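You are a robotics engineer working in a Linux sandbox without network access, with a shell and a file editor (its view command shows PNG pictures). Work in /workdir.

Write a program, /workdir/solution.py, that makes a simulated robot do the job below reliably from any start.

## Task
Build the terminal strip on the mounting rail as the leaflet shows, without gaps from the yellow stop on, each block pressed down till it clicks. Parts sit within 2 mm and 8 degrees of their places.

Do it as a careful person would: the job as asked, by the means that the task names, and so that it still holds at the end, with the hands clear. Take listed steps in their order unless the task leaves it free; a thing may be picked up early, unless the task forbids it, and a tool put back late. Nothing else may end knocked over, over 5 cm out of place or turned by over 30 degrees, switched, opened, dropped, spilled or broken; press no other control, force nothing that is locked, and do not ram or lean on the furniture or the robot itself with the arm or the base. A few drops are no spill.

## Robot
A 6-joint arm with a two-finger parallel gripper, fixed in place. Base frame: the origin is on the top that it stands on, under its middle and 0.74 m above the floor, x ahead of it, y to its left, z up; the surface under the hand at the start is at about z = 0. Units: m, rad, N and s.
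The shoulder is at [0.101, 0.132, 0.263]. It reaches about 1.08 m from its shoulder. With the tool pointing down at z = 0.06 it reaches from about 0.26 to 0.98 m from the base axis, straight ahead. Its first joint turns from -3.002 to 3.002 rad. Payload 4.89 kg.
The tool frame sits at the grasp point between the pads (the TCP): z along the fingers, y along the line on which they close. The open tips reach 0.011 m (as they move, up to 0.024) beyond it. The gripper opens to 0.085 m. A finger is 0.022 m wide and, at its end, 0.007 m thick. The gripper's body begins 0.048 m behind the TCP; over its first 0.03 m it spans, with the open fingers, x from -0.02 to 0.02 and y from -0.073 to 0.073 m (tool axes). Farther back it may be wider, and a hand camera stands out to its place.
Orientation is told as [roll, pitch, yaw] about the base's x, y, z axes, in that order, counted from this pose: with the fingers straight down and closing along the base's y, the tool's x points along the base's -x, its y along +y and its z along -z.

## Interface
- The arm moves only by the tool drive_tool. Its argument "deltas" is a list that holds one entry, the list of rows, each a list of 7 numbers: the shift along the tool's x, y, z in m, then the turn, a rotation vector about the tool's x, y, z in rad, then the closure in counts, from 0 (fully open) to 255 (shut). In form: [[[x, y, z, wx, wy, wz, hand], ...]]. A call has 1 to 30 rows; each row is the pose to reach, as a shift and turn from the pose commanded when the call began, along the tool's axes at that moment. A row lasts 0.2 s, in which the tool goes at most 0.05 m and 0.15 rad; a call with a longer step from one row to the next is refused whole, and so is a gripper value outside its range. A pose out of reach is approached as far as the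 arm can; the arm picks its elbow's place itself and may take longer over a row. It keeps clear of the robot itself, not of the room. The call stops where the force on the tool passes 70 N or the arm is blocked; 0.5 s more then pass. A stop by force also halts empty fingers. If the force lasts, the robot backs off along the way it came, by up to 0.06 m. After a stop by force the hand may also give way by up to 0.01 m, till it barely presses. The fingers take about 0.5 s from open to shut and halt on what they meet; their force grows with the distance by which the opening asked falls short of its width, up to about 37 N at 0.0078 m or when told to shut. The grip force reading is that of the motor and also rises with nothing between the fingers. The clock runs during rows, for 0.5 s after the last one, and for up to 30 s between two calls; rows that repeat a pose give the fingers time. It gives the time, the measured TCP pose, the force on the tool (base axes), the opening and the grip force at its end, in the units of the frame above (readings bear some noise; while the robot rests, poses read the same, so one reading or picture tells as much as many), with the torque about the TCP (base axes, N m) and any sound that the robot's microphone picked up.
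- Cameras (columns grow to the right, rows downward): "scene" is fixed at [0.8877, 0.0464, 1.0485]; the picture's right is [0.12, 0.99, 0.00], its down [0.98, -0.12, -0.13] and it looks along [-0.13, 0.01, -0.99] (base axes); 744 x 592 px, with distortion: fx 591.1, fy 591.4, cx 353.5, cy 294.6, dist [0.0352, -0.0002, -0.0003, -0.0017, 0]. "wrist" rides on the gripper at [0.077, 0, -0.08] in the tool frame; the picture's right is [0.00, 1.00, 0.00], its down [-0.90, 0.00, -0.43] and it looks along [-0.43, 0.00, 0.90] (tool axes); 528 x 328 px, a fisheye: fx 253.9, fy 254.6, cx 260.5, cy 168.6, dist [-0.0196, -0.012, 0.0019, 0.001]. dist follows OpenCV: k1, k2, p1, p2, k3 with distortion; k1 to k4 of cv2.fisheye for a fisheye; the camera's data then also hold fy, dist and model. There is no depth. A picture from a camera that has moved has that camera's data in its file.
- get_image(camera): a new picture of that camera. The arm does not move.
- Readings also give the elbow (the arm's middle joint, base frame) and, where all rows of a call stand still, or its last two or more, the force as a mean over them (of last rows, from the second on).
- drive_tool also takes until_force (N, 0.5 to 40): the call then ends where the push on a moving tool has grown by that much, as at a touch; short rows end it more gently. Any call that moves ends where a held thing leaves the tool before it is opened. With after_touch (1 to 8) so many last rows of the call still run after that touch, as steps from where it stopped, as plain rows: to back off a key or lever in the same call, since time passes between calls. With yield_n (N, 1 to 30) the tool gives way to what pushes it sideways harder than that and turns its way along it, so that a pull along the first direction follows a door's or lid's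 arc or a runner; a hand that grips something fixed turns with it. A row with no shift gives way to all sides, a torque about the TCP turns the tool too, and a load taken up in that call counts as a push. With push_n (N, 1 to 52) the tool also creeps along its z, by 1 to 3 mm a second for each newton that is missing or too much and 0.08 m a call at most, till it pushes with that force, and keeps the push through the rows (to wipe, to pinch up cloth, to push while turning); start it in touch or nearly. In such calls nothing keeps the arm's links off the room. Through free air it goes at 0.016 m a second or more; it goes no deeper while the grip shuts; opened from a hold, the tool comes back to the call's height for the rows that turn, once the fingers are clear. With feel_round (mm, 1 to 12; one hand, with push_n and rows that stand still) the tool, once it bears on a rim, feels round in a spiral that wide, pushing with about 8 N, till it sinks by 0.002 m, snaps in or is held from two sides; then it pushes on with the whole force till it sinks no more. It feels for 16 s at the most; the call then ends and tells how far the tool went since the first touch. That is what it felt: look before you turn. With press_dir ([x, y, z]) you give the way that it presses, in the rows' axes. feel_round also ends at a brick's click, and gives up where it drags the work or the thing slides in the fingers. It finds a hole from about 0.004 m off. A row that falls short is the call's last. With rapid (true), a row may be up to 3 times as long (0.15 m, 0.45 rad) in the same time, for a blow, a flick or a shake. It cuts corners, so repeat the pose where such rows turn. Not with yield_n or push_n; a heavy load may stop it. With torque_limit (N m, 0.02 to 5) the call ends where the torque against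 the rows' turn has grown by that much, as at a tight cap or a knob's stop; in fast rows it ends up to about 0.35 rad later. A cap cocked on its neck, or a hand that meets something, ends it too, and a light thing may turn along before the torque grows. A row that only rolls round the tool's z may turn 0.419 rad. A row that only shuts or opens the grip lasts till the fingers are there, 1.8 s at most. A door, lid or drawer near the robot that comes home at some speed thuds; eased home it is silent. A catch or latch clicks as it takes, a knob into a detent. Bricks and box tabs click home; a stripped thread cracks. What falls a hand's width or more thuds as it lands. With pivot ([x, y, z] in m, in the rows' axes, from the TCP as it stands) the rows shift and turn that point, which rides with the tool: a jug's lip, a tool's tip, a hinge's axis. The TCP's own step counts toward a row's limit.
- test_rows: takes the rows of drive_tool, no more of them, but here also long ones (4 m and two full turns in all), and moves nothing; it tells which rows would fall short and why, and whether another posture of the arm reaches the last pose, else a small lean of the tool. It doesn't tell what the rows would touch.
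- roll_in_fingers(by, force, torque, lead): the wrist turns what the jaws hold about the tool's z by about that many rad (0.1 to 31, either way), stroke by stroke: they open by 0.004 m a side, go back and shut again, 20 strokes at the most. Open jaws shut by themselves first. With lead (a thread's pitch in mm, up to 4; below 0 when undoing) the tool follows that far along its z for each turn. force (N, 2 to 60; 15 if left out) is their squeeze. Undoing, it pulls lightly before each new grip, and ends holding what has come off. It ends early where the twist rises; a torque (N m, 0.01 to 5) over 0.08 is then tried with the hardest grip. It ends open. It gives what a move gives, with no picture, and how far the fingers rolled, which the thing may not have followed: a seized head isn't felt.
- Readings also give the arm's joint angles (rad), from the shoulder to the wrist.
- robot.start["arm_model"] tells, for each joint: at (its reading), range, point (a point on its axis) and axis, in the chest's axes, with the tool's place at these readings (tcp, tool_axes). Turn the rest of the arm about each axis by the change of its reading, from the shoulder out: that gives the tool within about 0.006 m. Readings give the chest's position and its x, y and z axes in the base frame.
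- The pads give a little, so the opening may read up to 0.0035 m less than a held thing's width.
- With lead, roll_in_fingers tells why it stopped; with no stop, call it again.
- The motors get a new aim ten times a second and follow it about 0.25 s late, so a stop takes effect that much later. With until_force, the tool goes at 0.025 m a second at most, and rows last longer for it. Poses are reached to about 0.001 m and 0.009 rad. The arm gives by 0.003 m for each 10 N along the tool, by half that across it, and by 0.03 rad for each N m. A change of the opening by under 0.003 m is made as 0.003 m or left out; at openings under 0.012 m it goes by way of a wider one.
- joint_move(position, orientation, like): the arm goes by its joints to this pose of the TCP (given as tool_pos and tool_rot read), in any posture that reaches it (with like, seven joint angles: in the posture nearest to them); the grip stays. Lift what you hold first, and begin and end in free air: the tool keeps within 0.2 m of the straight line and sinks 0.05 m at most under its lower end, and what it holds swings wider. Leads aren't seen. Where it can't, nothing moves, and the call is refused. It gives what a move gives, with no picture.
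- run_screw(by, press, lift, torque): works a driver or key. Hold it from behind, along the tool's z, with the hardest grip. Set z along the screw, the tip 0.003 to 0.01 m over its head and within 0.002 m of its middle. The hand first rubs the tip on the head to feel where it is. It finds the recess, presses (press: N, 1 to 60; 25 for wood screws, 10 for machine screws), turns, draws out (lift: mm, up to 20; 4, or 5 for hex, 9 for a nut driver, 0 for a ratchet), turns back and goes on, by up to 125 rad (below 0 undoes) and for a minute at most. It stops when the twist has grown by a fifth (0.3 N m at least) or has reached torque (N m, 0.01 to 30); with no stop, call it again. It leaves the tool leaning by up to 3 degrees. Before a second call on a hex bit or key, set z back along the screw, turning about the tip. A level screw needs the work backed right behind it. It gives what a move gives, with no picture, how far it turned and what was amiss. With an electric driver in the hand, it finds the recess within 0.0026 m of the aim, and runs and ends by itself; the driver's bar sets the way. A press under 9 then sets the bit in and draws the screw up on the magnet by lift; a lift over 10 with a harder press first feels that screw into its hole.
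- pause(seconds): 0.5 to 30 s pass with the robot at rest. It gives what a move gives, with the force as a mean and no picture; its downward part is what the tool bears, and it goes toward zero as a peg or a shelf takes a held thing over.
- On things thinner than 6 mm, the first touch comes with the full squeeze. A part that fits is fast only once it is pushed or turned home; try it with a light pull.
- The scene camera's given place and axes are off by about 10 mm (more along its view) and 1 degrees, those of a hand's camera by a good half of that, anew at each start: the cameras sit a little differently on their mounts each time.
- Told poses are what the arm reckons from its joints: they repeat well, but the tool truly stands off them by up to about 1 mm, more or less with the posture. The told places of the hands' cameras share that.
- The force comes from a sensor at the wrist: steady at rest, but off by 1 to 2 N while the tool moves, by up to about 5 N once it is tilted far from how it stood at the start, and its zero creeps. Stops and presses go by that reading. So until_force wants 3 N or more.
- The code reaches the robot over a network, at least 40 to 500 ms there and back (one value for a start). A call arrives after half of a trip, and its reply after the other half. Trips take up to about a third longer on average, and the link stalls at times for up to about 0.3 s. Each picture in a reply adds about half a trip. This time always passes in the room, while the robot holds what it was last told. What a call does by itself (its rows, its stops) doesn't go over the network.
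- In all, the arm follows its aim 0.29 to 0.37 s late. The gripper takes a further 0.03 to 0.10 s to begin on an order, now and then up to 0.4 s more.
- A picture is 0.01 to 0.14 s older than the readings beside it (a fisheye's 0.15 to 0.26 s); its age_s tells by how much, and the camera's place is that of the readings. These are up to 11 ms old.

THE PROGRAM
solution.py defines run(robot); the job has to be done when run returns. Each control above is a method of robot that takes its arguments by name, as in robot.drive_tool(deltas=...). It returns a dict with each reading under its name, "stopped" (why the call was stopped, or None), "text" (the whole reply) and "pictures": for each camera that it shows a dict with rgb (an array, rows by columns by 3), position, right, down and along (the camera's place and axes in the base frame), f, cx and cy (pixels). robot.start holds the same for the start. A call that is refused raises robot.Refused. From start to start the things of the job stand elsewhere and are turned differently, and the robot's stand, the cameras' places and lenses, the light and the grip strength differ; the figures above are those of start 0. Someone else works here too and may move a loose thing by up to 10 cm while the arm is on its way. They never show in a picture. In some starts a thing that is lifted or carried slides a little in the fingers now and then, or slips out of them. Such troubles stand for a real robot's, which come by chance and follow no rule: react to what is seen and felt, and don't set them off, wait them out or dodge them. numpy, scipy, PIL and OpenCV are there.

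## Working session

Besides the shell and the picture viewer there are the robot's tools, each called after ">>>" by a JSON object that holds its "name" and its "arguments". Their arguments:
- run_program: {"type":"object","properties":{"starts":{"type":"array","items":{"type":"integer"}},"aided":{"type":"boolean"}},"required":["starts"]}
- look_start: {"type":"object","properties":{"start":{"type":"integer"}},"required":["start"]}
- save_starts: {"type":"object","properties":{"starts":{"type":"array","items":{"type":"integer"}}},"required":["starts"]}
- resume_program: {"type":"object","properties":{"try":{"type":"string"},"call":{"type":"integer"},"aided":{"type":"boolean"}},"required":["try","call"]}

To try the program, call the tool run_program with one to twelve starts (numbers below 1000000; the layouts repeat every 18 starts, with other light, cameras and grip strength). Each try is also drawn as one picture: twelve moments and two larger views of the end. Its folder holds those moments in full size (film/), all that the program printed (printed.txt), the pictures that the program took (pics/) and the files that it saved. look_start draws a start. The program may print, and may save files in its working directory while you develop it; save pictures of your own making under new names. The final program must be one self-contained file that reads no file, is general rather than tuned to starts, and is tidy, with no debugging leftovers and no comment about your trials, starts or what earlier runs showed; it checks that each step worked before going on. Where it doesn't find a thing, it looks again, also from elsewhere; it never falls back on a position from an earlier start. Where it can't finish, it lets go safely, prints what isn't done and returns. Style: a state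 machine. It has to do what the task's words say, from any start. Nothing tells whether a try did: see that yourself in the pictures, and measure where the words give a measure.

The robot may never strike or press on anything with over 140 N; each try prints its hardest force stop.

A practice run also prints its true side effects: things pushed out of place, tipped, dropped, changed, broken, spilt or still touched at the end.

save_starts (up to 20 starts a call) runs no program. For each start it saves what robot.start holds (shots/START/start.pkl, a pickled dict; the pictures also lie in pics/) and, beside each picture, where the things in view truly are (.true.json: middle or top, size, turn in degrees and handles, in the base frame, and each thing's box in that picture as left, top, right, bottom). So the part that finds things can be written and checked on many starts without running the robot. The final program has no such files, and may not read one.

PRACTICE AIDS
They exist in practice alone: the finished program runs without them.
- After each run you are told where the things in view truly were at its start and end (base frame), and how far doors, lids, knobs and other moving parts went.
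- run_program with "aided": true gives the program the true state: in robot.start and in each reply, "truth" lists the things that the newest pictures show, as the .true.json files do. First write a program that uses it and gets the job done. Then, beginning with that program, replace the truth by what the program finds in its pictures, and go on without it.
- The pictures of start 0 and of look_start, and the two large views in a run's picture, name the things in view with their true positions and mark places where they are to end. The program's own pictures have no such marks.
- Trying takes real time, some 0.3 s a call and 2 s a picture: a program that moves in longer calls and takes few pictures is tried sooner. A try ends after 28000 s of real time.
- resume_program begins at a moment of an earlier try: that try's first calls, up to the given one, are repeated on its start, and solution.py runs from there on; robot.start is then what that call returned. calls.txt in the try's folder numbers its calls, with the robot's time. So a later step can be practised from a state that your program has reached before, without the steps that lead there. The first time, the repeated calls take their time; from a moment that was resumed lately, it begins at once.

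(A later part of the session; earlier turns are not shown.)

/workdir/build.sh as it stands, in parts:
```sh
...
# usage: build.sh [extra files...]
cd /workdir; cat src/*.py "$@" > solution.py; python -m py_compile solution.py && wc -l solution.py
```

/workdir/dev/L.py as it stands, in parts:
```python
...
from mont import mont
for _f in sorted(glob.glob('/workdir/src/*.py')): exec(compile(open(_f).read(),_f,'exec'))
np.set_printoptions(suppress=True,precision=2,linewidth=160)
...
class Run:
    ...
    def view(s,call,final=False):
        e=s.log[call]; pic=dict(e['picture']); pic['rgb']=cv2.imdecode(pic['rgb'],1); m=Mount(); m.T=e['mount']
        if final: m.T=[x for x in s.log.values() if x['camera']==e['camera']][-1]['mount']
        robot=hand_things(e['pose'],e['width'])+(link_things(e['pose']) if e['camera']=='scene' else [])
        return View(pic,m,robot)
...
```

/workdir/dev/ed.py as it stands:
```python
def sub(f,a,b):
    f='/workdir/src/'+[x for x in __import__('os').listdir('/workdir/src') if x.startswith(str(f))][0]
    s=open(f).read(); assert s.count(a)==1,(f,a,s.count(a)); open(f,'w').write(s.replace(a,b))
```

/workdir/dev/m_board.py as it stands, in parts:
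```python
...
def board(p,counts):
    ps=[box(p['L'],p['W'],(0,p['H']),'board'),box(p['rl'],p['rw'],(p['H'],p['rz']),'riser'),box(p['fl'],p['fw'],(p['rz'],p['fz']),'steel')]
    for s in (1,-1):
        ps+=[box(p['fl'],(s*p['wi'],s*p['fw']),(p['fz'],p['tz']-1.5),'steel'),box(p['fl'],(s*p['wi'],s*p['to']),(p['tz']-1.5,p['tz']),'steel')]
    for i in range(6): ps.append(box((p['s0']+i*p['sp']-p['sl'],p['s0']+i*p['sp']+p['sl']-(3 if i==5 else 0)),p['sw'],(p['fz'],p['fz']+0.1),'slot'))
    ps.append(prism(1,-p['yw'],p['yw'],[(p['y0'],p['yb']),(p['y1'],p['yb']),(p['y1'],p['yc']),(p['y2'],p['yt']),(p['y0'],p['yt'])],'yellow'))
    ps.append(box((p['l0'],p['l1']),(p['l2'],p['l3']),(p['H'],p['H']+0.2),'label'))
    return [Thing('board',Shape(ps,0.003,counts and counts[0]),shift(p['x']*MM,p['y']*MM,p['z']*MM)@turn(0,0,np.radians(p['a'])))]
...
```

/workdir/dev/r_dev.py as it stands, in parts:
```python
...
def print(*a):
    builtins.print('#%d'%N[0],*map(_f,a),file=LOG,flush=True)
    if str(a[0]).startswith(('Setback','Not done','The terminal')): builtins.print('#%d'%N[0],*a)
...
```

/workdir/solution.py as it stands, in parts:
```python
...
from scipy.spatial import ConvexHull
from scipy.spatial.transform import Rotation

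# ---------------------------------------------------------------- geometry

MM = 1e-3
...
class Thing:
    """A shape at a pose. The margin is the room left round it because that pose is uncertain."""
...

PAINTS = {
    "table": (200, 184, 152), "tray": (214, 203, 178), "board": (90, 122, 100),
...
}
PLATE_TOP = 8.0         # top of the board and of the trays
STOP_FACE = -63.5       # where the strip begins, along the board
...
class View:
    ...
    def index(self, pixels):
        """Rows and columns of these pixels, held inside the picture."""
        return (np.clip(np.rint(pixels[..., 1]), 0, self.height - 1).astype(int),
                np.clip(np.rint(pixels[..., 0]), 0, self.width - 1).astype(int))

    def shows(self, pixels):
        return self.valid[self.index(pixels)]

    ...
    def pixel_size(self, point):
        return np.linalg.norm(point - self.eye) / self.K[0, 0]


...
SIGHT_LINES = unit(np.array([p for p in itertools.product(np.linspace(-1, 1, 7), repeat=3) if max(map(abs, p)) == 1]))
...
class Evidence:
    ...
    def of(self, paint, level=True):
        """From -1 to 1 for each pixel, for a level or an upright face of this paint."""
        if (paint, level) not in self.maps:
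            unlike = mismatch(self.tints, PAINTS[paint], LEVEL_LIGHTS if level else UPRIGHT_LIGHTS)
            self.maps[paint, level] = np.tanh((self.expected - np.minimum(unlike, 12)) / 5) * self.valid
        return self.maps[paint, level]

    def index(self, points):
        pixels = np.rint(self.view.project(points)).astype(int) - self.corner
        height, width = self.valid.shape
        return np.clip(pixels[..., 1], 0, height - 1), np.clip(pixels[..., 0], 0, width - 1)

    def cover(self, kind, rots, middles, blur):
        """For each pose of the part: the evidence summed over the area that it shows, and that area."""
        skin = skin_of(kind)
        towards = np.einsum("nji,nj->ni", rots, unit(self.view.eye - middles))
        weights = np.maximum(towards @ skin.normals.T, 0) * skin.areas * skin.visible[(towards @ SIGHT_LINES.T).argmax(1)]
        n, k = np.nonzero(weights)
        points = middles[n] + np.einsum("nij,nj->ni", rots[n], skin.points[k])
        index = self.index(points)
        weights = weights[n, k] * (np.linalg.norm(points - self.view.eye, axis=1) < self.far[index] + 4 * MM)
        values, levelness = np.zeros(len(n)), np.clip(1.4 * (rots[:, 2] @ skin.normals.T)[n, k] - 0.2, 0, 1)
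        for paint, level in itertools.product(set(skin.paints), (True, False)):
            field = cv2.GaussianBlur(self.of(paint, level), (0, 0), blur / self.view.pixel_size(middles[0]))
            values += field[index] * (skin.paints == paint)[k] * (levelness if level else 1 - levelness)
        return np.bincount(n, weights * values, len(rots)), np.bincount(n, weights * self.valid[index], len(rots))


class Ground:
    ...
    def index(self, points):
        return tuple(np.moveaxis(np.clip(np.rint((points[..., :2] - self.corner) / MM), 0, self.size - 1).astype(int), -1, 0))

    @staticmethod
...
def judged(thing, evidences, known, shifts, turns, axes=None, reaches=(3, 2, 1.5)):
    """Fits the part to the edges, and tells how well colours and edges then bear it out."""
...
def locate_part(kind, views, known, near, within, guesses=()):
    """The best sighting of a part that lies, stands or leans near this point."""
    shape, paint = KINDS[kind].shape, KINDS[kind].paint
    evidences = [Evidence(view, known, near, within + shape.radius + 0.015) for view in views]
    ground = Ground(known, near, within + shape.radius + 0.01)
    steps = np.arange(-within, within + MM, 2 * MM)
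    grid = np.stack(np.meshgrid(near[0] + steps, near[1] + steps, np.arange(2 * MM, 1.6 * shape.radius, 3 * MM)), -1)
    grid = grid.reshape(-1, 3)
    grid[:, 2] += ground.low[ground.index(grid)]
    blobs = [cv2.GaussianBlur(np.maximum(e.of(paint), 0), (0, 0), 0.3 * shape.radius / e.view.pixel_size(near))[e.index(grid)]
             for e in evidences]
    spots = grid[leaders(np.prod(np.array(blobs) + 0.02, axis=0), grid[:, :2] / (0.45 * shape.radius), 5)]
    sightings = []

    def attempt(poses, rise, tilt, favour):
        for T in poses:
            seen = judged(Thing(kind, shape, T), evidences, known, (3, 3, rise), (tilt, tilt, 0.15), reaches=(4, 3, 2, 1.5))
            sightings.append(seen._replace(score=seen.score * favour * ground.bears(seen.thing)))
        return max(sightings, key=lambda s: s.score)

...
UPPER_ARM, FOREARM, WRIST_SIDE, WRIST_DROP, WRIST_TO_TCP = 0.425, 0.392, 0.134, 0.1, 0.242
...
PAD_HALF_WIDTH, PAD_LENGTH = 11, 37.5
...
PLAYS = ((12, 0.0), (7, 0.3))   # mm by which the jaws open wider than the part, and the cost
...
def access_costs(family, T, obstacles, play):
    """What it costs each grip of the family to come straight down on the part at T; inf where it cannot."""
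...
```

```bash
cd /workdir && cat src/40_arm.py src/45_route.py src/50_grips.py | grep -v '^\s*trace('
```

```text
# ------------------------------------------------------------------- the arm

SHOULDER = np.array([0.06, 0.0, 0.263])     # on the first joint's axis
UPPER_ARM, FOREARM, WRIST_SIDE, WRIST_DROP, WRIST_TO_TCP = 0.425, 0.392, 0.134, 0.1, 0.242
CAMERA_AT = np.array([0.077, 0.0, -0.08])
CAMERA_ALONG = unit(np.array([-0.4326, 0.0, 0.9016]))
FULLY_OPEN = 85.0

# The first joint, the tool's lean in and across the arm's plane, and the last joint; the points
# through which the links run; and how far (rad) the joints are inside their comfortable ranges.
Posture = namedtuple("Posture", "angles elbow wrist bend head spare")


def posture(T):
    """The elbow-up posture that puts the tool at T, or comes nearest to that."""
    x, z = T[:3, 0], T[:3, 2]
    head = T[:3, 3] - WRIST_TO_TCP * z
    dx, dy, _ = head - SHOULDER
    radius = math.hypot(dx, dy)
    swing = math.atan2(dy, dx) - math.asin(WRIST_SIDE / max(radius, WRIST_SIDE))
    out, side = np.array([[math.cos(swing), math.sin(swing), 0], [-math.sin(swing), math.cos(swing), 0]])
    lean, sway = math.atan2(-z @ out, -z[2]), -math.asin(np.clip(z @ side, -1, 1))
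    back = math.sin(lean) * UP - math.cos(lean) * out
    bend = head + WRIST_DROP * back
    wrist = bend - WRIST_SIDE * side
    roll = math.atan2(x @ np.cross(z, back), x @ back)
    ahead, above = (wrist - SHOULDER) @ out, wrist[2] - SHOULDER[2]
    fold = math.acos(np.clip((ahead ** 2 + above ** 2 - UPPER_ARM ** 2 - FOREARM ** 2) / (2 * UPPER_ARM * FOREARM), -1, 1))
    rise = math.atan2(ahead, above) - math.atan2(FOREARM * math.sin(fold), UPPER_ARM + FOREARM * math.cos(fold))
    elbow = SHOULDER + UPPER_ARM * (math.sin(rise) * out + math.cos(rise) * UP)
    spare = min(5 * (radius - 0.24), 2.8 - abs(swing), fold - 0.27, 2.65 - fold,
                1.5 - abs(rise + fold - lean - 1.6), 1.15 - abs(sway), 2.96 - abs(roll))
    return Posture(np.array([swing, lean, sway, roll]), elbow, wrist, bend, head, spare)


def in_reach(T):
    return posture(T).spare >= 0


def wrist_rotation(swing, lean, sway, roll):
    return (turn(0, 0, swing) @ turn(0, lean, 0) @ turn(-sway, 0, 0) @ pose(TOOL_DOWN) @ turn(0, 0, roll))[:3, :3]


def fingertip(width):
    """How far (mm) the fingertips reach beyond the TCP at this opening (mm)."""
    return math.sqrt(57.5 ** 2 - (width / 2 - 5.7) ** 2) - 33


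@functools.lru_cache(maxsize=None)
def finger_shape(narrow, wide):
    """The room that the fingers take while they move between two openings (mm)."""
    tip, root = fingertip(narrow), fingertip(wide)
    pieces = []
    for s in (1, -1):
        pieces += [box(11, (s * narrow / 2, s * (wide / 2 + 7.5)), (tip - 20, tip), "hand"),
                   box(11, (s * narrow / 2, s * (wide / 2 + 14)), (root - 37.5, tip - 20), "hand"),
                   box(14, (s * narrow / 2, s * (wide / 2 + 33)), (-50, tip - 37.5), "hand")]
    return Shape(pieces, 20 * MM)


PALM = Shape([box(22, 73, (-78, -48), "hand"), box(44, 65, (-170, -78), "hand"), box(48, 48, (-300, -170), "hand"),
              box((44, 104), 20, (-124, -68), "hand"), box((-78, -44), 38, (-148, -82), "hand")], 50 * MM)
# The shoulder, the upper arm, the elbow, the forearm and the two links of the wrist: radius and extent (mm).
LINKS = [Shape(rod(radius, extent, "hand"), 0.1) for radius, extent in (
    (60, (0, 215)), (54, (0, 425)), (60, (-45, 210)), (48, (0, 392)), (50, (-60, 185)), (50, (-55, 150)))]


def hand_things(T, narrow, wide=None):
    return [Thing("hand", finger_shape(round(narrow, 1), round(wide or narrow, 1)), T), Thing("hand", PALM, T)]


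def link_things(T):
    stance = posture(T)
    side = unit(stance.bend - stance.wrist)
    starts = (SHOULDER, SHOULDER + 0.138 * side, stance.elbow, stance.elbow, stance.wrist, stance.bend)
    ways = (side, stance.elbow - SHOULDER, side, stance.wrist - stance.elbow, side, stance.head - stance.bend)
    things = []
    for shape, start, z in zip(LINKS, starts, map(unit, ways)):
        x = side if abs(side @ z) < 0.5 else np.cross(side, UP)
        things.append(Thing("arm", shape, pose(np.c_[x, np.cross(z, x), z], start)))
    return things


class Setback(Exception):
    """A step did not work out; the text says how."""


class Unreachable(Setback):
    """The arm has no way to a pose."""


class Arm:
    """Moves the tool to poses in the base frame.

    Rows count from the commanded pose, which the robot does not tell. A Kalman filter
    keeps track of it from the rows sent and the poses read.
    """

    READING_NOISE = np.diag([0.3 * MM] * 3 + [0.0026] * 3) ** 2

    def __init__(self, robot):
        self.robot = robot
        self.note(robot.start)
        self.closure = self.count_for(self.width)
        self.idle_force = self.force
        self.forget_aim()

    @staticmethod
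    def count_for(width):
        return int(np.clip(round((85.3 - width) * 3), 0, 255))

    def note(self, reply):
        self.pose = pose(Rotation.from_euler("xyz", reply["tool_rot"]).as_matrix() @ TOOL_DOWN, reply["tool_pos"])
        self.width = reply["gripper_width"] / MM
        self.force = np.array(reply.get("mean force", reply["contact_force"]), float)
        self.clicked = "snap" in reply["text"] or "click" in reply["text"]
        self.stopped = reply["stopped"]

    def forget_aim(self):
        self.aim, self.doubt = self.pose, 100 * self.READING_NOISE

    def track_aim(self, goal):
        lever = np.eye(6)
        lever[:3, 3:] = np.cross(goal[:3, 3] - self.aim[:3, 3], np.eye(3))
        self.aim, self.doubt = goal, lever @ self.doubt @ lever.T + 0.02 * self.READING_NOISE
        if np.linalg.norm(self.force - self.idle_force) > 3.5:
            return
        miss = np.r_[self.pose[:3, 3] - goal[:3, 3], rotvec(self.pose @ inv(goal))]
        if miss @ np.linalg.solve(self.doubt + self.READING_NOISE, miss) > 25:
            self.doubt = self.doubt + np.outer(miss, miss) * 10
        gain = self.doubt @ np.linalg.inv(self.doubt + self.READING_NOISE)
        self.aim, self.doubt = nudged(goal, gain @ miss), self.doubt - gain @ self.doubt

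    def follow(self, poses, free=False, **guards):
        """Sends these poses as rows; tells whether all of them ran."""
        for first in range(0, len(poses), 30):
            chunk = poses[first:first + 30]
            steps = [inv(self.aim) @ T for T in chunk]
            rows = [[*map(float, step[:3, 3]), *map(float, rotvec(step)), self.closure] for step in steps]
            try:
                self.note(self.robot.drive_tool(deltas=[rows], **guards))
            except self.robot.Refused as refusal:
                raise Setback(f"a move was refused: {refusal}") from refusal
            if self.stopped or "push_n" in guards:
                self.forget_aim()
                return False
            if free:
                self.idle_force = self.force
            self.track_aim(chunk[-1])
        return True

    def line(self, goal, step=0.02, rest=0, **guards):
        far, angle = apart(self.aim, goal)
        n = max(1, math.ceil(max(far / step, angle / 0.1)))
        return self.follow([between(self.aim, goal, (k + 1) / n) for k in range(n)] + [goal] * rest, **guards)

    def touch(self, goal, force=4.0):
        """Creeps towards the goal till something is met."""
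        self.line(goal, step=0.0015, until_force=force)

    def grip(self, width):
        self.closure = self.count_for(width)
        return self.follow([self.aim])

    def feel_round(self, radius, force):
        """Bears down and feels round in a spiral (mm) for a way to sink in."""
        down = [float(c) for c in -UP @ self.aim[:3, :3]]
        self.follow([self.aim] * 3, push_n=force, feel_round=radius, press_dir=down)

    def bearing(self):
        """The force with which the tool bears down."""
        return (self.force - self.idle_force)[2]

    def picture(self, camera):
        return self.robot.get_image(camera=camera)["pictures"][camera]
# ------------------------------------------------------------ keeping clear

# The table counts as a little lower than it is, so that fingertips may all but touch it.
TABLE = Boxes(np.array([[0.6, 0.0, -0.5 - 0.6 * MM]]), np.eye(3)[None], np.array([[2.0, 2.0, 0.5]]))
TRAVEL_CLEARANCE = 0.008


def obstacles_of(things):
    return joined([TABLE] + [boxes_of([t]) for t in things])


def clearance(T, obstacles, narrow, wide=None, load=None, enough=0.02):
    """How far the robot stays from the obstacles with its tool at T.

    The load is a held thing, with its pose in the tool's frame.
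    """
    things = hand_things(T, narrow, wide) + link_things(T)
    if load:
        things.append(Thing(load.kind, load.shape, T @ load.T))
    return gap_between(boxes_of(things), obstacles, enough)


def rows_between(A, B):
    """Poses from A to B: straight for the TCP, and the way round that the wrist's joints allow."""
    a, b = posture(A), posture(B)
    n = max(1, math.ceil(apart(A, B)[0] / 0.04))
    while True:
        shares = np.arange(n + 1) / n
        poses = [pose(wrist_rotation(*(a.angles + k * (b.angles - a.angles))), A[:3, 3] + k * (B[:3, 3] - A[:3, 3]))
                 for k in shares]
        widest = max(apart(p, q)[1] for p, q in zip(poses, poses[1:]))
        if widest < 0.13:
            return poses[1:]
        n = math.ceil(n * widest / 0.125)


def route(A, B, obstacles, width, load=None):
    """Rows from A to B that keep clear of the obstacles, or None."""
    def clear(T):
        return clearance(T, obstacles, width, load=load, enough=TRAVEL_CLEARANCE)

    def via(T, height, reach):
        out = T[:3, 3] - SHOULDER
        out[2] = 0
        return moved(T, UP * max(0, height - T[2, 3]) - unit(out) * max(0, np.linalg.norm(out) - reach))

    needed = min(TRAVEL_CLEARANCE, clear(A), clear(B)) - 0.5 * MM
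    spare = min(0.0, posture(A).spare) - 0.03
    ways = [[B]]
    for reach, height in itertools.product((1.2, 0.8, 0.6, 0.42), (0.12, 0.17, 0.24, 0.33, 0.42)):
        ways.append([via(A, height, reach), via(B, height, reach), B])
        ways.append([via(A, height, 1.2), via(A, height, reach), via(B, height, reach), via(B, height, 1.2), B])
    for way in ways:
        if all(posture(T).spare > spare for T in way):
            legs = [rows_between(P, Q) for P, Q in zip([A] + way, way) if max(apart(P, Q)) > 1e-9 or Q is B]
            if all(posture(T).spare > spare and clear(T) >= needed for leg in legs for T in leg):
                return [T for leg in legs for T in leg + leg[-1:]]
    return None


def viewpoints(target, distance, start, wanted_yaw=None, wanted_pitch=0.0):
    """Tool poses that aim the wrist camera at the target, the handiest first."""
    found = []
    now = posture(start)
    for yaw, pitch in itertools.product(np.radians(np.arange(0, 360, 15)), (0.0, 0.22, 0.44, -0.26, -0.52)):
        rot = (turn(0, 0, yaw) @ turn(0, pitch, 0))[:3, :3] @ TOOL_DOWN
        T = pose(rot, target - rot @ (CAMERA_AT + distance * CAMERA_ALONG))
        stance = posture(T)
        if stance.spare >= 0:
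            cost = 2 * abs(pitch - wanted_pitch) + 0.15 * np.abs(stance.angles - now.angles).sum()
            found.append((cost + (0 if wanted_yaw is None else abs(wrap(yaw - wanted_yaw))), T))
    return [T for _, T in sorted(found, key=lambda f: f[0])]
# ------------------------------------------------------------ choosing a grip

PAD_HALF_WIDTH, PAD_LENGTH = 11, 37.5
DEPTHS = (2.5, 4, 5.5, 7, 8.5, 10, 11.5, 13, 15, 18, 22)
SIDESTEPS = (0, 2, -2, 4, -4, 5.5, -5.5, 7, -7, 9, -9, 12, -12)
STEEPEST = math.radians(62)     # the tool's lean from the upright
LEAST_GAP, GOOD_GAP = 0.8 * MM, 2.5 * MM
PLAYS = ((12, 0.0), (7, 0.3))   # mm by which the jaws open wider than the part, and the cost
RELEASE_PLAY = 7                # mm by which the jaws open to let go
AWKWARD = 8.5                   # a plan that costs more is taken only if nothing else is left
SHUT = 1                        # mm; the opening for pushing a part
SHOVE_STEP = 2 * MM
CARRY_HEIGHT = 0.095            # of the lowest point of hand and load

# Grips that differ only in where the pads sit: the tool's axes and the TCPs, in the part's frame.
Family = namedtuple("Family", "width rot tcps costs")
Plan = namedtuple("Plan", "thing hold width opening target cost")
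Shove = namedtuple("Shove", "tool way")


@functools.lru_cache(maxsize=None)
def families_of(kind):
    """Every way to grip the part. Pads that cover much of it, near its axis and clear of its steps, cost least."""
    own = KINDS[kind].shape.boxes
    families = []
    for site, angle in itertools.product(KINDS[kind].sites, np.radians(np.arange(0, 360, 15))):
        y = np.eye(3)[site.axis]
        plane = np.delete(np.eye(3), site.axis, 0)
        z = np.array([math.sin(angle), math.cos(angle)]) @ plane
        x = np.cross(y, z)
        cells = np.meshgrid(*(np.arange(low + 0.25, high, 0.5) for low, high in zip(site.low, site.high)))
        face = np.stack(cells, -1).reshape(-1, 2) @ plane
        tips, sides = np.array(list(itertools.product(DEPTHS, SIDESTEPS))).T
        tips, sides = tips + (face @ z).min(), sides + (face @ x).mean()
        covered = (np.abs(face @ x - sides[:, None]) < PAD_HALF_WIDTH) & (face @ z < tips[:, None])
        areas = 0.25 * covered.sum(1)
        off_axis = np.linalg.norm(covered @ face[:, :2], axis=1) / (covered.sum(1) + 1)
        tcps = (np.outer(tips - fingertip(site.width), z) + np.outer(sides, x) + site.middle * y) * MM
        costs = 16 / np.sqrt(areas + 1) + 0.1 * off_axis + 0.01 * np.abs(sides - (face @ x).mean())
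        costs += 0 if site is KINDS[kind].sites[0] else 1
        for sign in (1, -1):
            rot = np.c_[sign * x, sign * y, z]
            close, open_ = (gaps_between(boxes_of(hand_things(pose(rot), site.width + play, site.width + 12)),
                                         own, tcps, 3 * MM) for play in (2.4, 7))
            good = (areas > 7) & (close > 1.1 * MM)
            if good.any():
                families.append(Family(site.width, rot, tcps[good], (costs + 0.5 * (3 - open_ / MM))[good]))
    return families


def lean_of(rot):
    return math.acos(np.clip(-rot[2, 2], -1, 1))


def raised(T, narrow, load=None, least=0.03):
    """T lifted till the hand and its load are at the height for carrying, and by so much at least."""
    things = hand_things(T, narrow) + ([Thing(load.kind, load.shape, T @ load.T)] if load else [])
    lowest = min(carry(t.T, t.shape.corners)[:, 2].min() for t in things)
    return moved(T, UP * max(least, CARRY_HEIGHT - lowest))


def access_costs(family, T, obstacles, play):
    """What it costs each grip of the family to come straight down on the part at T; inf where it cannot."""
    rot, tcps = T[:3, :3] @ family.rot, carry(T, family.tcps)
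    middle = pose(rot, tcps.mean(0))
    if lean_of(rot) > STEEPEST or not in_reach(middle) or not in_reach(moved(middle, 0.08 * UP)):
        return np.full(len(tcps), np.inf)
    hand = boxes_of(hand_things(pose(rot), family.width, family.width + play))
    gaps = gaps_between(hand, obstacles, tcps, GOOD_GAP)
    for height in (0.01, 0.025, 0.05):
        rows = gaps > LEAST_GAP
        if rows.any():
            gaps[rows] = np.minimum(gaps[rows], gaps_between(hand, obstacles, tcps[rows] + height * UP, GOOD_GAP))
    return np.where(gaps > LEAST_GAP, 1.6 * lean_of(rot) + 0.8 * (1 - gaps / GOOD_GAP), np.inf)


def reachable(T, obstacles, narrow, wide, load):
    """Whether the whole arm has room at T and above it, and a way to move straight between the two."""
    above = raised(T, narrow, load)
    return all(in_reach(P) and clearance(P, obstacles, narrow, wide, enough=2 * MM) > 0.5 * MM for P in (T, above)) \
        and abs(posture(T).angles[3] - posture(above).angles[3]) < 1


def plan_move(thing, targets, others):
    """The cheapest grip that takes the part from where it is to one of the (pose, cost) targets, or None."""
    obstacles = obstacles_of(others)
    options = []
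    for family in families_of(thing.kind):
        taking = np.array([family.costs + extra + access_costs(family, thing.T, obstacles, play) for play, extra in PLAYS])
        if np.isfinite(taking).any():
            for target, cost in targets:
                start, end = (posture(T @ pose(family.rot)).angles for T in (thing.T, target))
                total = cost + taking + 1.5 * access_costs(family, target, obstacles, RELEASE_PLAY)
                total += 0.03 * np.abs(end - start).sum()
                p, k = np.unravel_index(total.argmin(), total.shape)
                options.append((total[p, k], family, k, PLAYS[p][0], target))
    for cost, family, k, play, target in sorted(options, key=lambda o: o[0]):
        if not np.isfinite(cost):
            break
        hold = inv(pose(family.rot, family.tcps[k]))
        load = Thing(thing.kind, thing.shape, hold)
        if reachable(thing.T @ inv(hold), obstacles, family.width, family.width + play, load) \
                and reachable(target @ inv(hold), obstacles, family.width, family.width + RELEASE_PLAY, load):
            return Plan(thing, hold, family.width, family.width + play, target, cost)
    return None


def seat_targets(T):
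    """A part fits its seat either way round."""
    return [(T, 0.0), (T @ turn(0, 0, math.pi), 0.0)]


def table_targets(kind, up, spots):
    """Poses that rest the part on these spots of the table, with this direction of its own pointing up."""
    shape = KINDS[kind].shape
    right = pose(Rotation.align_vectors([UP], [up])[0].as_matrix()) @ shift(*-shape.middle)
    rest = shift(z=-carry(right, shape.corners)[:, 2].min()) @ right
    return [(shift(*spot) @ turn(0, 0, yaw) @ rest, 0.3 * k)
            for k, spot in enumerate(spots) for yaw in np.radians(np.arange(0, 360, 45))]


def plan_setting_down(thing, seat, spots, others):
    """A move that stands the part on a free spot, or failing that lays it low where it can be stood up from.

    A part too thin to stand is laid so that it can be taken to its seat from there.
    """
    stands = KINDS[thing.kind].stands
    plan = plan_move(thing, table_targets(thing.kind, UP, spots), others) if stands else None
    if plan and plan.cost < AWKWARD:
        return plan
    sides = [np.array(up, float) * (s, s, 1) for up in KINDS[thing.kind].sides for s in (1, -1)]
    sides = [up for up in sides if up @ thing.T[2, :3] > -0.5]
    for spot in spots:
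        targets = []
        for T in (T for up in sides for T, _ in table_targets(thing.kind, up, [spot])):
            lying = Thing(thing.kind, thing.shape, T)
            onward = plan_move(lying, table_targets(thing.kind, UP, [spot]) if stands else seat_targets(seat), others)
            if onward and (plan is None or onward.cost < plan.cost - 1):
                targets.append((T, onward.cost + 100 * lying.middle[2]))
        laying = plan_move(thing, targets, others)
        if laying or plan:
            return laying or plan
    return plan_move(thing, [target for up in sides for target in table_targets(thing.kind, up, spots)], others)


def resting_place(load, width, spots, others):
    """A pose on a free spot in which the part can be stood as it is held, or None."""
    obstacles = obstacles_of(others)
    return next((T for T, _ in table_targets(load.kind, UP, spots)
                 if reachable(T @ inv(load.T), obstacles, width, width + RELEASE_PLAY, load)), None)


def plan_shove(thing, spot, others):
    """How to push a part a long way with shut jaws, towards the spot if possible; or None."""
    own, obstacles = boxes_of([thing]), obstacles_of(others)
    ways = np.array([turn(z=angle)[:3, 0] for angle in np.radians(np.arange(0, 360, 15))])
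    steps = np.arange(-35, 21) * SHOVE_STEP

    def runs(boxes, against, least):
        """For each way and step: for how many steps from there on the boxes keep this gap."""
        gaps = gaps_between(boxes, against, (ways[:, None] * steps[:, None]).reshape(-1, 3), 3 * MM)
        free = gaps.reshape(len(ways), -1) > least
        return np.stack([free[:, k:].cumprod(1).sum(1) for k in range(len(steps))], 1)

    part_runs = runs(own, obstacles, min(0, gap_between(own, obstacles)) - 3 * MM)[:, 35]
    top = carry(thing.T, thing.shape.corners)[:, 2].max()
    options = []
    for lean, yaw, roll, height in itertools.product((0, 0.35, 0.7), range(0, 360, 30), (0, 45, 90, 135, 180, 270),
                                                     (thing.middle[2], top - 2.5 * MM)):
        rot = (turn(z=math.radians(yaw)) @ turn(y=lean) @ pose(TOOL_DOWN) @ turn(z=math.radians(roll)))[:3, :3]
        ends = finger_shape(SHUT, SHUT).corners @ rot.T
        tool = pose(rot, (*thing.middle[:2], height) - ends[ends[:, 2] < ends[:, 2].min() + MM].mean(0))
        if in_reach(tool):
            hand = boxes_of(hand_things(tool, SHUT))
            firsts = runs(hand, own, GOOD_GAP)[:, 0] - 1
            lengths = np.minimum(runs(hand, obstacles, LEAST_GAP)[range(len(ways)), firsts] - 1, part_runs) * SHOVE_STEP
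            options += [(length + 0.008 * way @ unit(spot - thing.middle) - 0.01 * lean - 0.5 * height,
                         moved(tool, steps[first] * way), length * way)
                        for way, first, length in zip(ways, firsts, lengths) if first >= 0 and length > 8 * MM]
    all_round = joined([own, obstacles])
    for _, tool, way in sorted(options, key=lambda option: -option[0]):
        if all(reachable(moved(tool, rise * UP), all_round, SHUT, SHUT, None) for rise in (0, 0.01, 0.025)) \
                and reachable(moved(tool, way), obstacles, SHUT, SHUT, None):
            return Shove(tool, way)
    return None
```

```bash
cd /workdir && cat src/60_cell.py | grep -v '^\s*trace('
```

```text
# --------------------------------------------------- what is known of the table

LEAST_MATCH = 0.5       # of a fixture's colours with a picture
LEAST_SUPPORT = 0.42    # of a thing's edges by a picture
PARK_HEIGHT = 0.38
ROUGH_MARGIN, FINE_MARGIN = 0.022, 0.008    # round the leaflet, before and after the scene camera is aligned
# Distance, aim along the board, facing (in half turns) and pitch of the views of the board.
BOARD_VIEWS = [(0.3, 0, 0.5, 0), (0.2, -0.06, 0, 0), (0.2, 0.06, 0, 0.44), (0.19, 0.06, 0.5, -0.26),
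               (0.2, 0.06, 1, 0), (0.2, -0.06, 1, 0.44), (0.19, -0.06, -0.5, -0.26)]
# The room over a spot of the table that a leaning hand needs, on top of what an upright one does.
LEANING_ROOM = Shape([box(1, 1, (0, 60), "hand"), box(30, 30, (60, 120), "hand"), box(90, 90, (120, 200), "hand")], 0.1)


def convincing(sighting):
    return sighting.fill > 0 and sighting.support > LEAST_SUPPORT


def measure_fixture(view, name, T, others):
    """Finds a fixture near T in this view alone. Returns its fitted things and their edges, or None."""
    T, score = search_fixture(view, name, near=T)
    things = stocked(name, T)
    marks = fit([view], Freedom(things, 10, (0.02, 0.02, 0.05)), others, (6, 4, 2.5, 1.5))
    return (things, marks) if score > 0.8 * LEAST_MATCH and edge_support(marks) > LEAST_SUPPORT else None


class Cell:
    """The arm, its cameras, and the things on the table as last seen."""

    def __init__(self, robot):
        self.arm = Arm(robot)
        self.mounts = {"scene": Mount(), "wrist": Mount()}
        self.fixtures = {}
        self.measured = set()
        self.loose = []
        self.built = {}
        self.held = None
        self.overview = None
        self.just_seen = None
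        self.dismissed = []

    def things(self, without=None):
        return [t for t in [*self.fixtures.values(), *self.built.values(), *self.loose] if t is not without]

    def look(self, camera="wrist"):
        picture = self.arm.picture(camera)
        robot = hand_things(self.arm.pose, self.arm.width)
        if camera == "scene":
            robot += link_things(self.arm.pose)
        return View(picture, self.mounts[camera], robot)

    def travel(self, goals, opening=None):
        """Goes through free air to the first of these poses that a clear way leads to."""
        self.just_seen = None
        obstacles, width = obstacles_of(self.things()), max(self.arm.width, opening or 0)
        for goal in goals:
            if posture(goal).spare > -0.02 and clearance(goal, obstacles, width, load=self.held) > 0:
                rows = route(self.arm.aim, goal, obstacles, width, self.held)
                if rows:
                    if opening:
                        self.arm.closure = self.arm.count_for(opening)
                    if not self.arm.follow(rows + rows[-1:], free=True):
                        raise Setback(f"the move was stopped: {self.arm.stopped}")
                    return
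        raise Unreachable("no clear way leads there")

    def look_from(self, poses):
        """A view from the first of these poses that leaves the hand good room."""
        obstacles = obstacles_of(self.things())
        self.travel((T for T in poses if clearance(T, obstacles, FULLY_OPEN) > 0.015), FULLY_OPEN)
        return self.look()

    def look_at(self, target, distance, yaw=None, pitch=0.0):
        return self.look_from(T for far in (distance, distance + 0.05, distance + 0.12)
                              for T in viewpoints(target, far, self.arm.aim, yaw, pitch))

    def park(self, swing=0.0):
        """Lifts the hand and draws it back, out of the scene camera's way."""
        here = self.arm.aim
        if "leaflet" not in self.fixtures:
            self.travel([moved(here, UP * max(0.0, PARK_HEIGHT - here[2, 3])), here])
        bearing = math.atan2(here[1, 3], here[0, 3]) + swing
        self.travel(turn(0, 0, bearing * share) @ pose(TOOL_DOWN, (reach, 0, PARK_HEIGHT + rise))
                    for share in (1, 0.5, 0) for reach in (0.36, 0.5) for rise in (0, 0.06))

    def survey(self, bearing):
        """A view from the hand, held high over the table in this direction."""
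        return self.look_from(turn(0, 0, bearing) @ pose(turn(0, -0.44)[:3, :3] @ TOOL_DOWN, (reach, 0, PARK_HEIGHT))
                              for reach in (0.6, 0.5))

    def sight_fixtures(self, view):
        """Notes roughly where the fixtures stand that this view shows and that are still missing."""
        for name in ("first tray", "second tray", "board", "leaflet"):
            if name not in self.fixtures:
                T, score = search_fixture(view, name, self.things())
                if score > LEAST_MATCH:
                    self.fixtures[name] = Thing(name, FIXTURES[name], T, ROUGH_MARGIN * (name == "leaflet"))

    def measure_board(self):
        """Looks at the board from all round. This fixes its pose and the wrist camera's mount."""
        board, mount = self.fixtures["board"], Freedom([self.mounts["wrist"]], 8, 0.015)
        stand = Freedom([board], (40, 40, 1), (0.002, 0.002, 0.1))
        yaw, all_marks = heading(board.T), []
        for distance, along, facing, pitch in BOARD_VIEWS:
            view = self.look_at(carry(board.T, (along, 0, 0.02)), distance, yaw + facing * math.pi, pitch)
            found = measure_fixture(view, "board", board.T, [])
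            if found:
                all_marks.append(vouched(found[1][0], board))
                for reach in (60, 20, 10):
                    adjust(all_marks, [stand, mount], reach, finest=3)
        if len(all_marks) < 4 or edge_support(all_marks) < LEAST_SUPPORT:
            del self.fixtures["board"]
            raise Setback("the board is not where it seemed to be")

    def measure_tray(self, name):
        tray = self.fixtures[name]
        views = []
        for facing in (0.5, -0.5):
            view = self.look_at(tray.middle, 0.26, heading(tray.T) + facing * math.pi)
            found = measure_fixture(view, name, tray.T, [])
            if found:
                views.append(view)
                tray.T = shift(*found[0][0].T[:2, 3]) @ turn(0, 0, heading(found[0][0].T))
        if not views:
            del self.fixtures[name]
            raise Setback(f"the {name} is not where it seemed to be")
        things = stocked(name, tray.T)
        fit(views, Freedom(things, (5, 5, 1), (0.002, 0.002, 0.03)), [], (4, 2.5, 1.5))
        tray.T = things[0].T
        self.loose += things[1:]

    def align_scene_camera(self, view):
        """Corrects the scene camera's mount by the measured fixtures, then places the leaflet anew."""
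        all_marks = []
        for name in ("board", *TRAY_SLOTS):
            T = self.fixtures[name].T
            found = measure_fixture(view, name, T, [])
            if found:
                all_marks += map(vouched, found[1], stocked(name, T))
        mount = Freedom([view.mount], 20, 0.03)
        for reach in (60, 20, 10):
            adjust(all_marks, [mount], reach, finest=2)
        leaflet = self.fixtures["leaflet"]
        leaflet.T, leaflet.margin = search_fixture(view, "leaflet", near=leaflet.T)[0], FINE_MARGIN

    def missing(self):
        """The kinds of the parts whose places are not known."""
        have = [t.kind for t in [*self.built.values(), *self.loose, self.held] if t]
        return list((Counter(seat.kind for seat in SEATS) - Counter(have)).elements())

    def in_work_area(self, point):
        return -0.01 < point[2] < 0.13 and np.linalg.norm(point - SHOULDER) < 1.25 and any(
            np.linalg.norm(point - self.fixtures[name].middle) < 0.4 for name in ("board", *TRAY_SLOTS))

    def doubted(self, view, point):
        """The loose parts near the point that the view does not show where they were."""
        return [t for t in self.loose if np.linalg.norm(t.middle - point) < 0.09
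                and gainsays(view, t, self.things(without=t))]

    def examine(self, point, kinds):
        """Looks at a point from two sides, and notes the part of these kinds that lies there."""
        first = self.look_at(point, 0.17)
        doubted = self.doubted(first, point)
        known = [t for t in self.things() if t not in doubted]
        glimpse = max((locate_part(kind, [first], known, point, 0.025) for kind in kinds), key=lambda s: s.score)
        if glimpse.fill < 0 or glimpse.support < 0.4 * LEAST_SUPPORT:
            return False
        point, before = glimpse.thing.middle, unit(first.eye - glimpse.thing.middle)
        views = [first, self.look_from(T for far in (0.17, 0.22, 0.29) for T in sorted(
            viewpoints(point, far, self.arm.aim), key=lambda T: max(0.82, -before @ T[:3, :3] @ CAMERA_ALONG)))]
        seen = max((locate_part(kind, views, known, point, 0.02, [glimpse.thing.T] * (kind == glimpse.thing.kind))
                    for kind in kinds), key=lambda s: s.score)
        if not convincing(seen):
            return False
        self.loose.append(seen.thing)
        self.just_seen = seen.thing
        for part in doubted:
            if gap_between(boxes_of([part]), boxes_of([seen.thing])) < -2.5 * MM \
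                    or all(gainsays(view, part, self.things(without=part)) for view in views):
                self.loose.remove(part)
        return True

    def follow_hints(self, view, most):
        """Examines up to so many spots of each colour at which this view hints at missing parts."""
        known = self.things()
        evidence = Evidence(view, known)
        hints = [(strength, KINDS[kind].paint, point) for kind in set(self.missing())
                 for strength, point in hints_of(kind, evidence, known) if self.in_work_area(point)]
        tries = Counter()
        for strength, paint, point in sorted(hints, key=lambda hint: -hint[0]):
            alike = {kind for kind in self.missing() if KINDS[kind].paint == paint}
            done = [p for colour, p in self.dismissed if colour == paint]
            done += [t.middle for t in self.loose if KINDS[t.kind].paint == paint and t not in known]
            if alike and tries[paint] < most and all(np.linalg.norm(point - p) > 0.018 for p in done):
                tries[paint] += 1
                with contextlib.suppress(Unreachable):
                    if self.examine(point, alike):
                        continue
                self.dismissed.append((paint, point))

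    def sweep_points(self):
        """Points that cover the work area, when each is looked at from high above."""
        board = self.fixtures["board"].T
        points = [self.fixtures[name].middle for name in ("board", *TRAY_SLOTS)]
        return points + list(carry(board, [(x, y, 0) for x in (-0.4, -0.14, 0.14, 0.4) for y in (-0.2, 0.12)]))

    def free_spots(self):
        """Bare spots of the table, with room round them and in easy reach; the best first."""
        board = self.fixtures["board"].T
        spots = carry(board, [(x, y, 0) for x in np.arange(-0.4, 0.41, 0.02) for y in np.arange(-0.3, 0.21, 0.02)])
        spots[:, 2] = 0
        room = gaps_between(LEANING_ROOM.boxes, boxes_of(self.things()), spots, 0.13)
        ring = [(r * math.cos(a), r * math.sin(a), 0) for r in (0.02, 0.045) for a in np.arange(8) * math.pi / 4]
        pixels = self.overview.project(spots[:, None] + ring)
        bare = mismatch(tint(cv2.blur(self.overview.rgb, (3, 3))[self.overview.index(pixels)]), PAINTS["table"]) < 9
        reach = np.linalg.norm(spots[:, :2] - SHOULDER[:2], axis=1)
        scores = (room + 0.5 * (bare & self.overview.shows(pixels)).mean(1) - 0.7 * np.maximum(0, np.abs(reach - 0.6) - 0.08)
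                  - 0.1 * np.linalg.norm(spots - board[:3, 3], axis=1) - (room < 0.04))
        obstacles = obstacles_of(self.things())

        def cramped(spot):
            return clearance(pose(TOOL_DOWN, spot + 0.1 * UP), obstacles, FULLY_OPEN) < TRAVEL_CLEARANCE

        return sorted(spots[leaders(scores, spots / 0.1, 8)], key=cramped)[:3]
```

```bash
cd /workdir && cat dev/ed.py && cat > dev/tidy1.py <<'EOF'
import sys; sys.path.insert(0,'dev')
from ed import sub
sub('37', """        weights = np.maximum(towards @ skin.normals.T, 0) * skin.areas * skin.visible[(towards @ SIGHT_LINES.T).argmax(1)]
""", """        visible = skin.visible[(towards @ SIGHT_LINES.T).argmax(1)]
        weights = np.maximum(towards @ skin.normals.T, 0) * skin.areas * visible
""")
sub('37', """        return tuple(np.moveaxis(np.clip(np.rint((points[..., :2] - self.corner) / MM), 0, self.size - 1).astype(int), -1, 0))
""", """        cells = np.clip(np.rint((points[..., :2] - self.corner) / MM), 0, self.size - 1).astype(int)
        return cells[..., 0], cells[..., 1]
""")
sub('37', """    blobs = [cv2.GaussianBlur(np.maximum(e.of(paint), 0), (0, 0), 0.3 * shape.radius / e.view.pixel_size(near))[e.index(grid)]
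             for e in evidences]
""", """    blur = 0.3 * shape.radius
    blobs = [cv2.GaussianBlur(np.maximum(e.of(paint), 0), (0, 0), blur / e.view.pixel_size(near))[e.index(grid)]
             for e in evidences]
""")
sub('37', """            seen = judged(Thing(kind, shape, T), evidences, known, (3, 3, rise), (tilt, tilt, 0.15), reaches=(4, 3, 2, 1.5))
""", """            seen = judged(Thing(kind, shape, T), evidences, known, (3, 3, rise), (tilt, tilt, 0.15),
                          reaches=(4, 3, 2, 1.5))
""")
sub('40', """    fold = math.acos(np.clip((ahead ** 2 + above ** 2 - UPPER_ARM ** 2 - FOREARM ** 2) / (2 * UPPER_ARM * FOREARM), -1, 1))
""", """    stretch = (ahead ** 2 + above ** 2 - UPPER_ARM ** 2 - FOREARM ** 2) / (2 * UPPER_ARM * FOREARM)
    fold = math.acos(np.clip(stretch, -1, 1))
""")
sub('50', """        taking = np.array([family.costs + extra + access_costs(family, thing.T, obstacles, play) for play, extra in PLAYS])
""", """        taking = np.array([family.costs + extra + access_costs(family, thing.T, obstacles, play)
                           for play, extra in PLAYS])
""")
sub('60', """        scores = (room + 0.5 * (bare & self.overview.shows(pixels)).mean(1) - 0.7 * np.maximum(0, np.abs(reach - 0.6) - 0.08)
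                  - 0.1 * np.linalg.norm(spots - board[:3, 3], axis=1) - (room < 0.04))
""", """        scores = (room + 0.5 * (bare & self.overview.shows(pixels)).mean(1) - (room < 0.04)
                  - 0.7 * np.maximum(0, np.abs(reach - 0.6) - 0.08)
                  - 0.1 * np.linalg.norm(spots - board[:3, 3], axis=1))
""")
EOF
python dev/tidy1.py
cat > final.sh <<'EOF'
#!/bin/bash
cd /workdir; python - <<'PY'
import glob, re
text = "\n\n\n".join(open(f).read().strip("\n") for f in sorted(glob.glob("src/*.py"))) + "\n"
text = "".join(l for l in text.splitlines(True) if not re.match(r"\s*trace\(", l))
text = text.replace("import Rotation\n\n\n# ---", "import Rotation\n\n# ---")
open("solution.py", "w").write(text)
PY
python -m py_compile solution.py && wc -l solution.py
EOF
./final.sh; awk 'length>120{print FNR": "length}' solution.py
cat > dev/unused.py <<'EOF'
import ast, re, collections
src=open('solution.py').read(); tree=ast.parse(src)
words=collections.Counter()
for n in ast.walk(tree):
    if isinstance(n, ast.Name) and isinstance(n.ctx, ast.Load): words[n.id]+=1
    if isinstance(n, ast.Attribute) and isinstance(n.ctx, ast.Load): words[n.attr]+=1
for n in ast.walk(tree):
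    if isinstance(n,(ast.FunctionDef,ast.ClassDef)) and not words[n.name]: print('unused def',n.name)
    if isinstance(n, ast.Attribute) and isinstance(n.ctx, ast.Store) and not words[n.attr]: print('unused attr', n.attr)
    if isinstance(n,(ast.Import,ast.ImportFrom)):
        for a in n.names:
            if not words[(a.asname or a.name)]: print('unused import',a.name)
for n in tree.body:
    if isinstance(n, ast.Assign):
        for m in ast.walk(n):
            if isinstance(m, ast.Name) and isinstance(m.ctx, ast.Store) and not words[m.id]: print('unused const', m.id)
for f in ast.walk(tree):
    if isinstance(f, ast.FunctionDef):
        loads={m.id for m in ast.walk(f) if isinstance(m, ast.Name) and isinstance(m.ctx, ast.Load)}
        stores={m.id for m in ast.walk(f) if isinstance(m, ast.Name) and isinstance(m.ctx, ast.Store)}|{a.arg for a in f.args.args}
        u=stores-loads-{'_','self'}
        if u: print(f.name,u)
for k in re.findall(r'"(\w+)": \(\d', src[src.index('PAINTS = {'):src.index('PLATE_TOP =')]):
    if src.count('"%s"'%k)<2: print('unused paint',k)
EOF
python dev/unused.py; grep -n -i -E "trace|truth|pickle|open\(|debug|start [0-9]|trial" solution.py; grep -n -B3 -A2 "^# ---" solution.py | head -90
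```

```text
def sub(f,a,b):
    f='/workdir/src/'+[x for x in __import__('os').listdir('/workdir/src') if x.startswith(str(f))][0]
    s=open(f).read(); assert s.count(a)==1,(f,a,s.count(a)); open(f,'w').write(s.replace(a,b))
2115 solution.py
unused def __init__
unused def __init__
unused def __init__
unused def __init__
unused def __init__
unused def __init__
unused def __init__
unused def __init__
unused def __init__
unused def __init__
unused attr edge_of
unused const PAD_LENGTH
20-from scipy.spatial import ConvexHull
21-from scipy.spatial.transform import Rotation
22-
23:# ---------------------------------------------------------------- geometry
24-
25-MM = 1e-3
--
265-    return gaps_between(a, b, np.zeros((1, 3)), enough)[0]
266-
267-
268:# ------------------------------------------------- the things of the job (mm)
269-
270-PAINTS = {
--
451-    return [Thing(name, FIXTURES[name], T)] + blocks
452-
453-
454:# ------------------------------------------------------------------ pictures
455-
456-
--
589-    return np.c_[columns, rows][order].astype(float)
590-
591-
592:# ------------------------------------------- finding the board, trays and leaflet
593-
594-# Patches of colour from which a search starts: point (mm), paint and radius (mm).
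--
688-    return shift(x, y) @ turn(0, 0, yaw), float(scores.max())
689-
690-
691:# ------------------------------------------------------ fitting poses to edges
692-
693-# Edge points of a thing (in its own frame) and the lines on which a view shows them.
--
821-    return marks
822-
823-
824:# ---------------------------------------------------- finding the loose parts
825-
826-SIGHT_LINES = unit(np.array([p for p in itertools.product(np.linspace(-1, 1, 7), repeat=3) if max(map(abs, p)) == 1]))
--
1065-    return list(zip(field[index], points))
1066-
1067-
1068:# ------------------------------------------------------------------- the arm
1069-
1070-SHOULDER = np.array([0.06, 0.0, 0.263])     # on the first joint's axis
--
1243-        return self.robot.get_image(camera=camera)["pictures"][camera]
1244-
1245-
1246:# ------------------------------------------------------------ keeping clear
1247-
1248-# The table counts as a little lower than it is, so that fingertips may all but touch it.
--
1317-    return [T for _, T in sorted(found, key=lambda f: f[0])]
1318-
1319-
1320:# ------------------------------------------------------------ choosing a grip
1321-
1322-PAD_HALF_WIDTH, PAD_LENGTH = 11, 37.5
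--
1505-    return None
1506-
1507-
1508:# --------------------------------------------------- what is known of the table
1509-
1510-LEAST_MATCH = 0.5       # of a fixture's colours with a picture
--
1731-        return sorted(spots[leaders(scores, spots / 0.1, 8)], key=cramped)[:3]
1732-
1733-
1734:# ---------------------------------------------------------- the state machine
1735-
1736-GUARD = 7.0             # N; a push that ends an approach
```

```bash
cd /workdir && python - <<'EOF'
import sys; sys.path.insert(0,'dev')
from ed import sub
sub('10', "        self.edge_of = np.repeat(np.arange(len(ends)), counts)\n", "")
sub('50', "PAD_HALF_WIDTH, PAD_LENGTH = 11, 37.5\n", "PAD_HALF_WIDTH = 11\n")
EOF
grep -n "edge_of\|PAD_LENGTH" src/*.py dev/r_dev.py; ./final.sh; python dev/unused.py | grep -v __init__; md5sum solution.py
```

```text
2114 solution.py
1c310e215790bbcb472c6a7f23459a1a  solution.py
```

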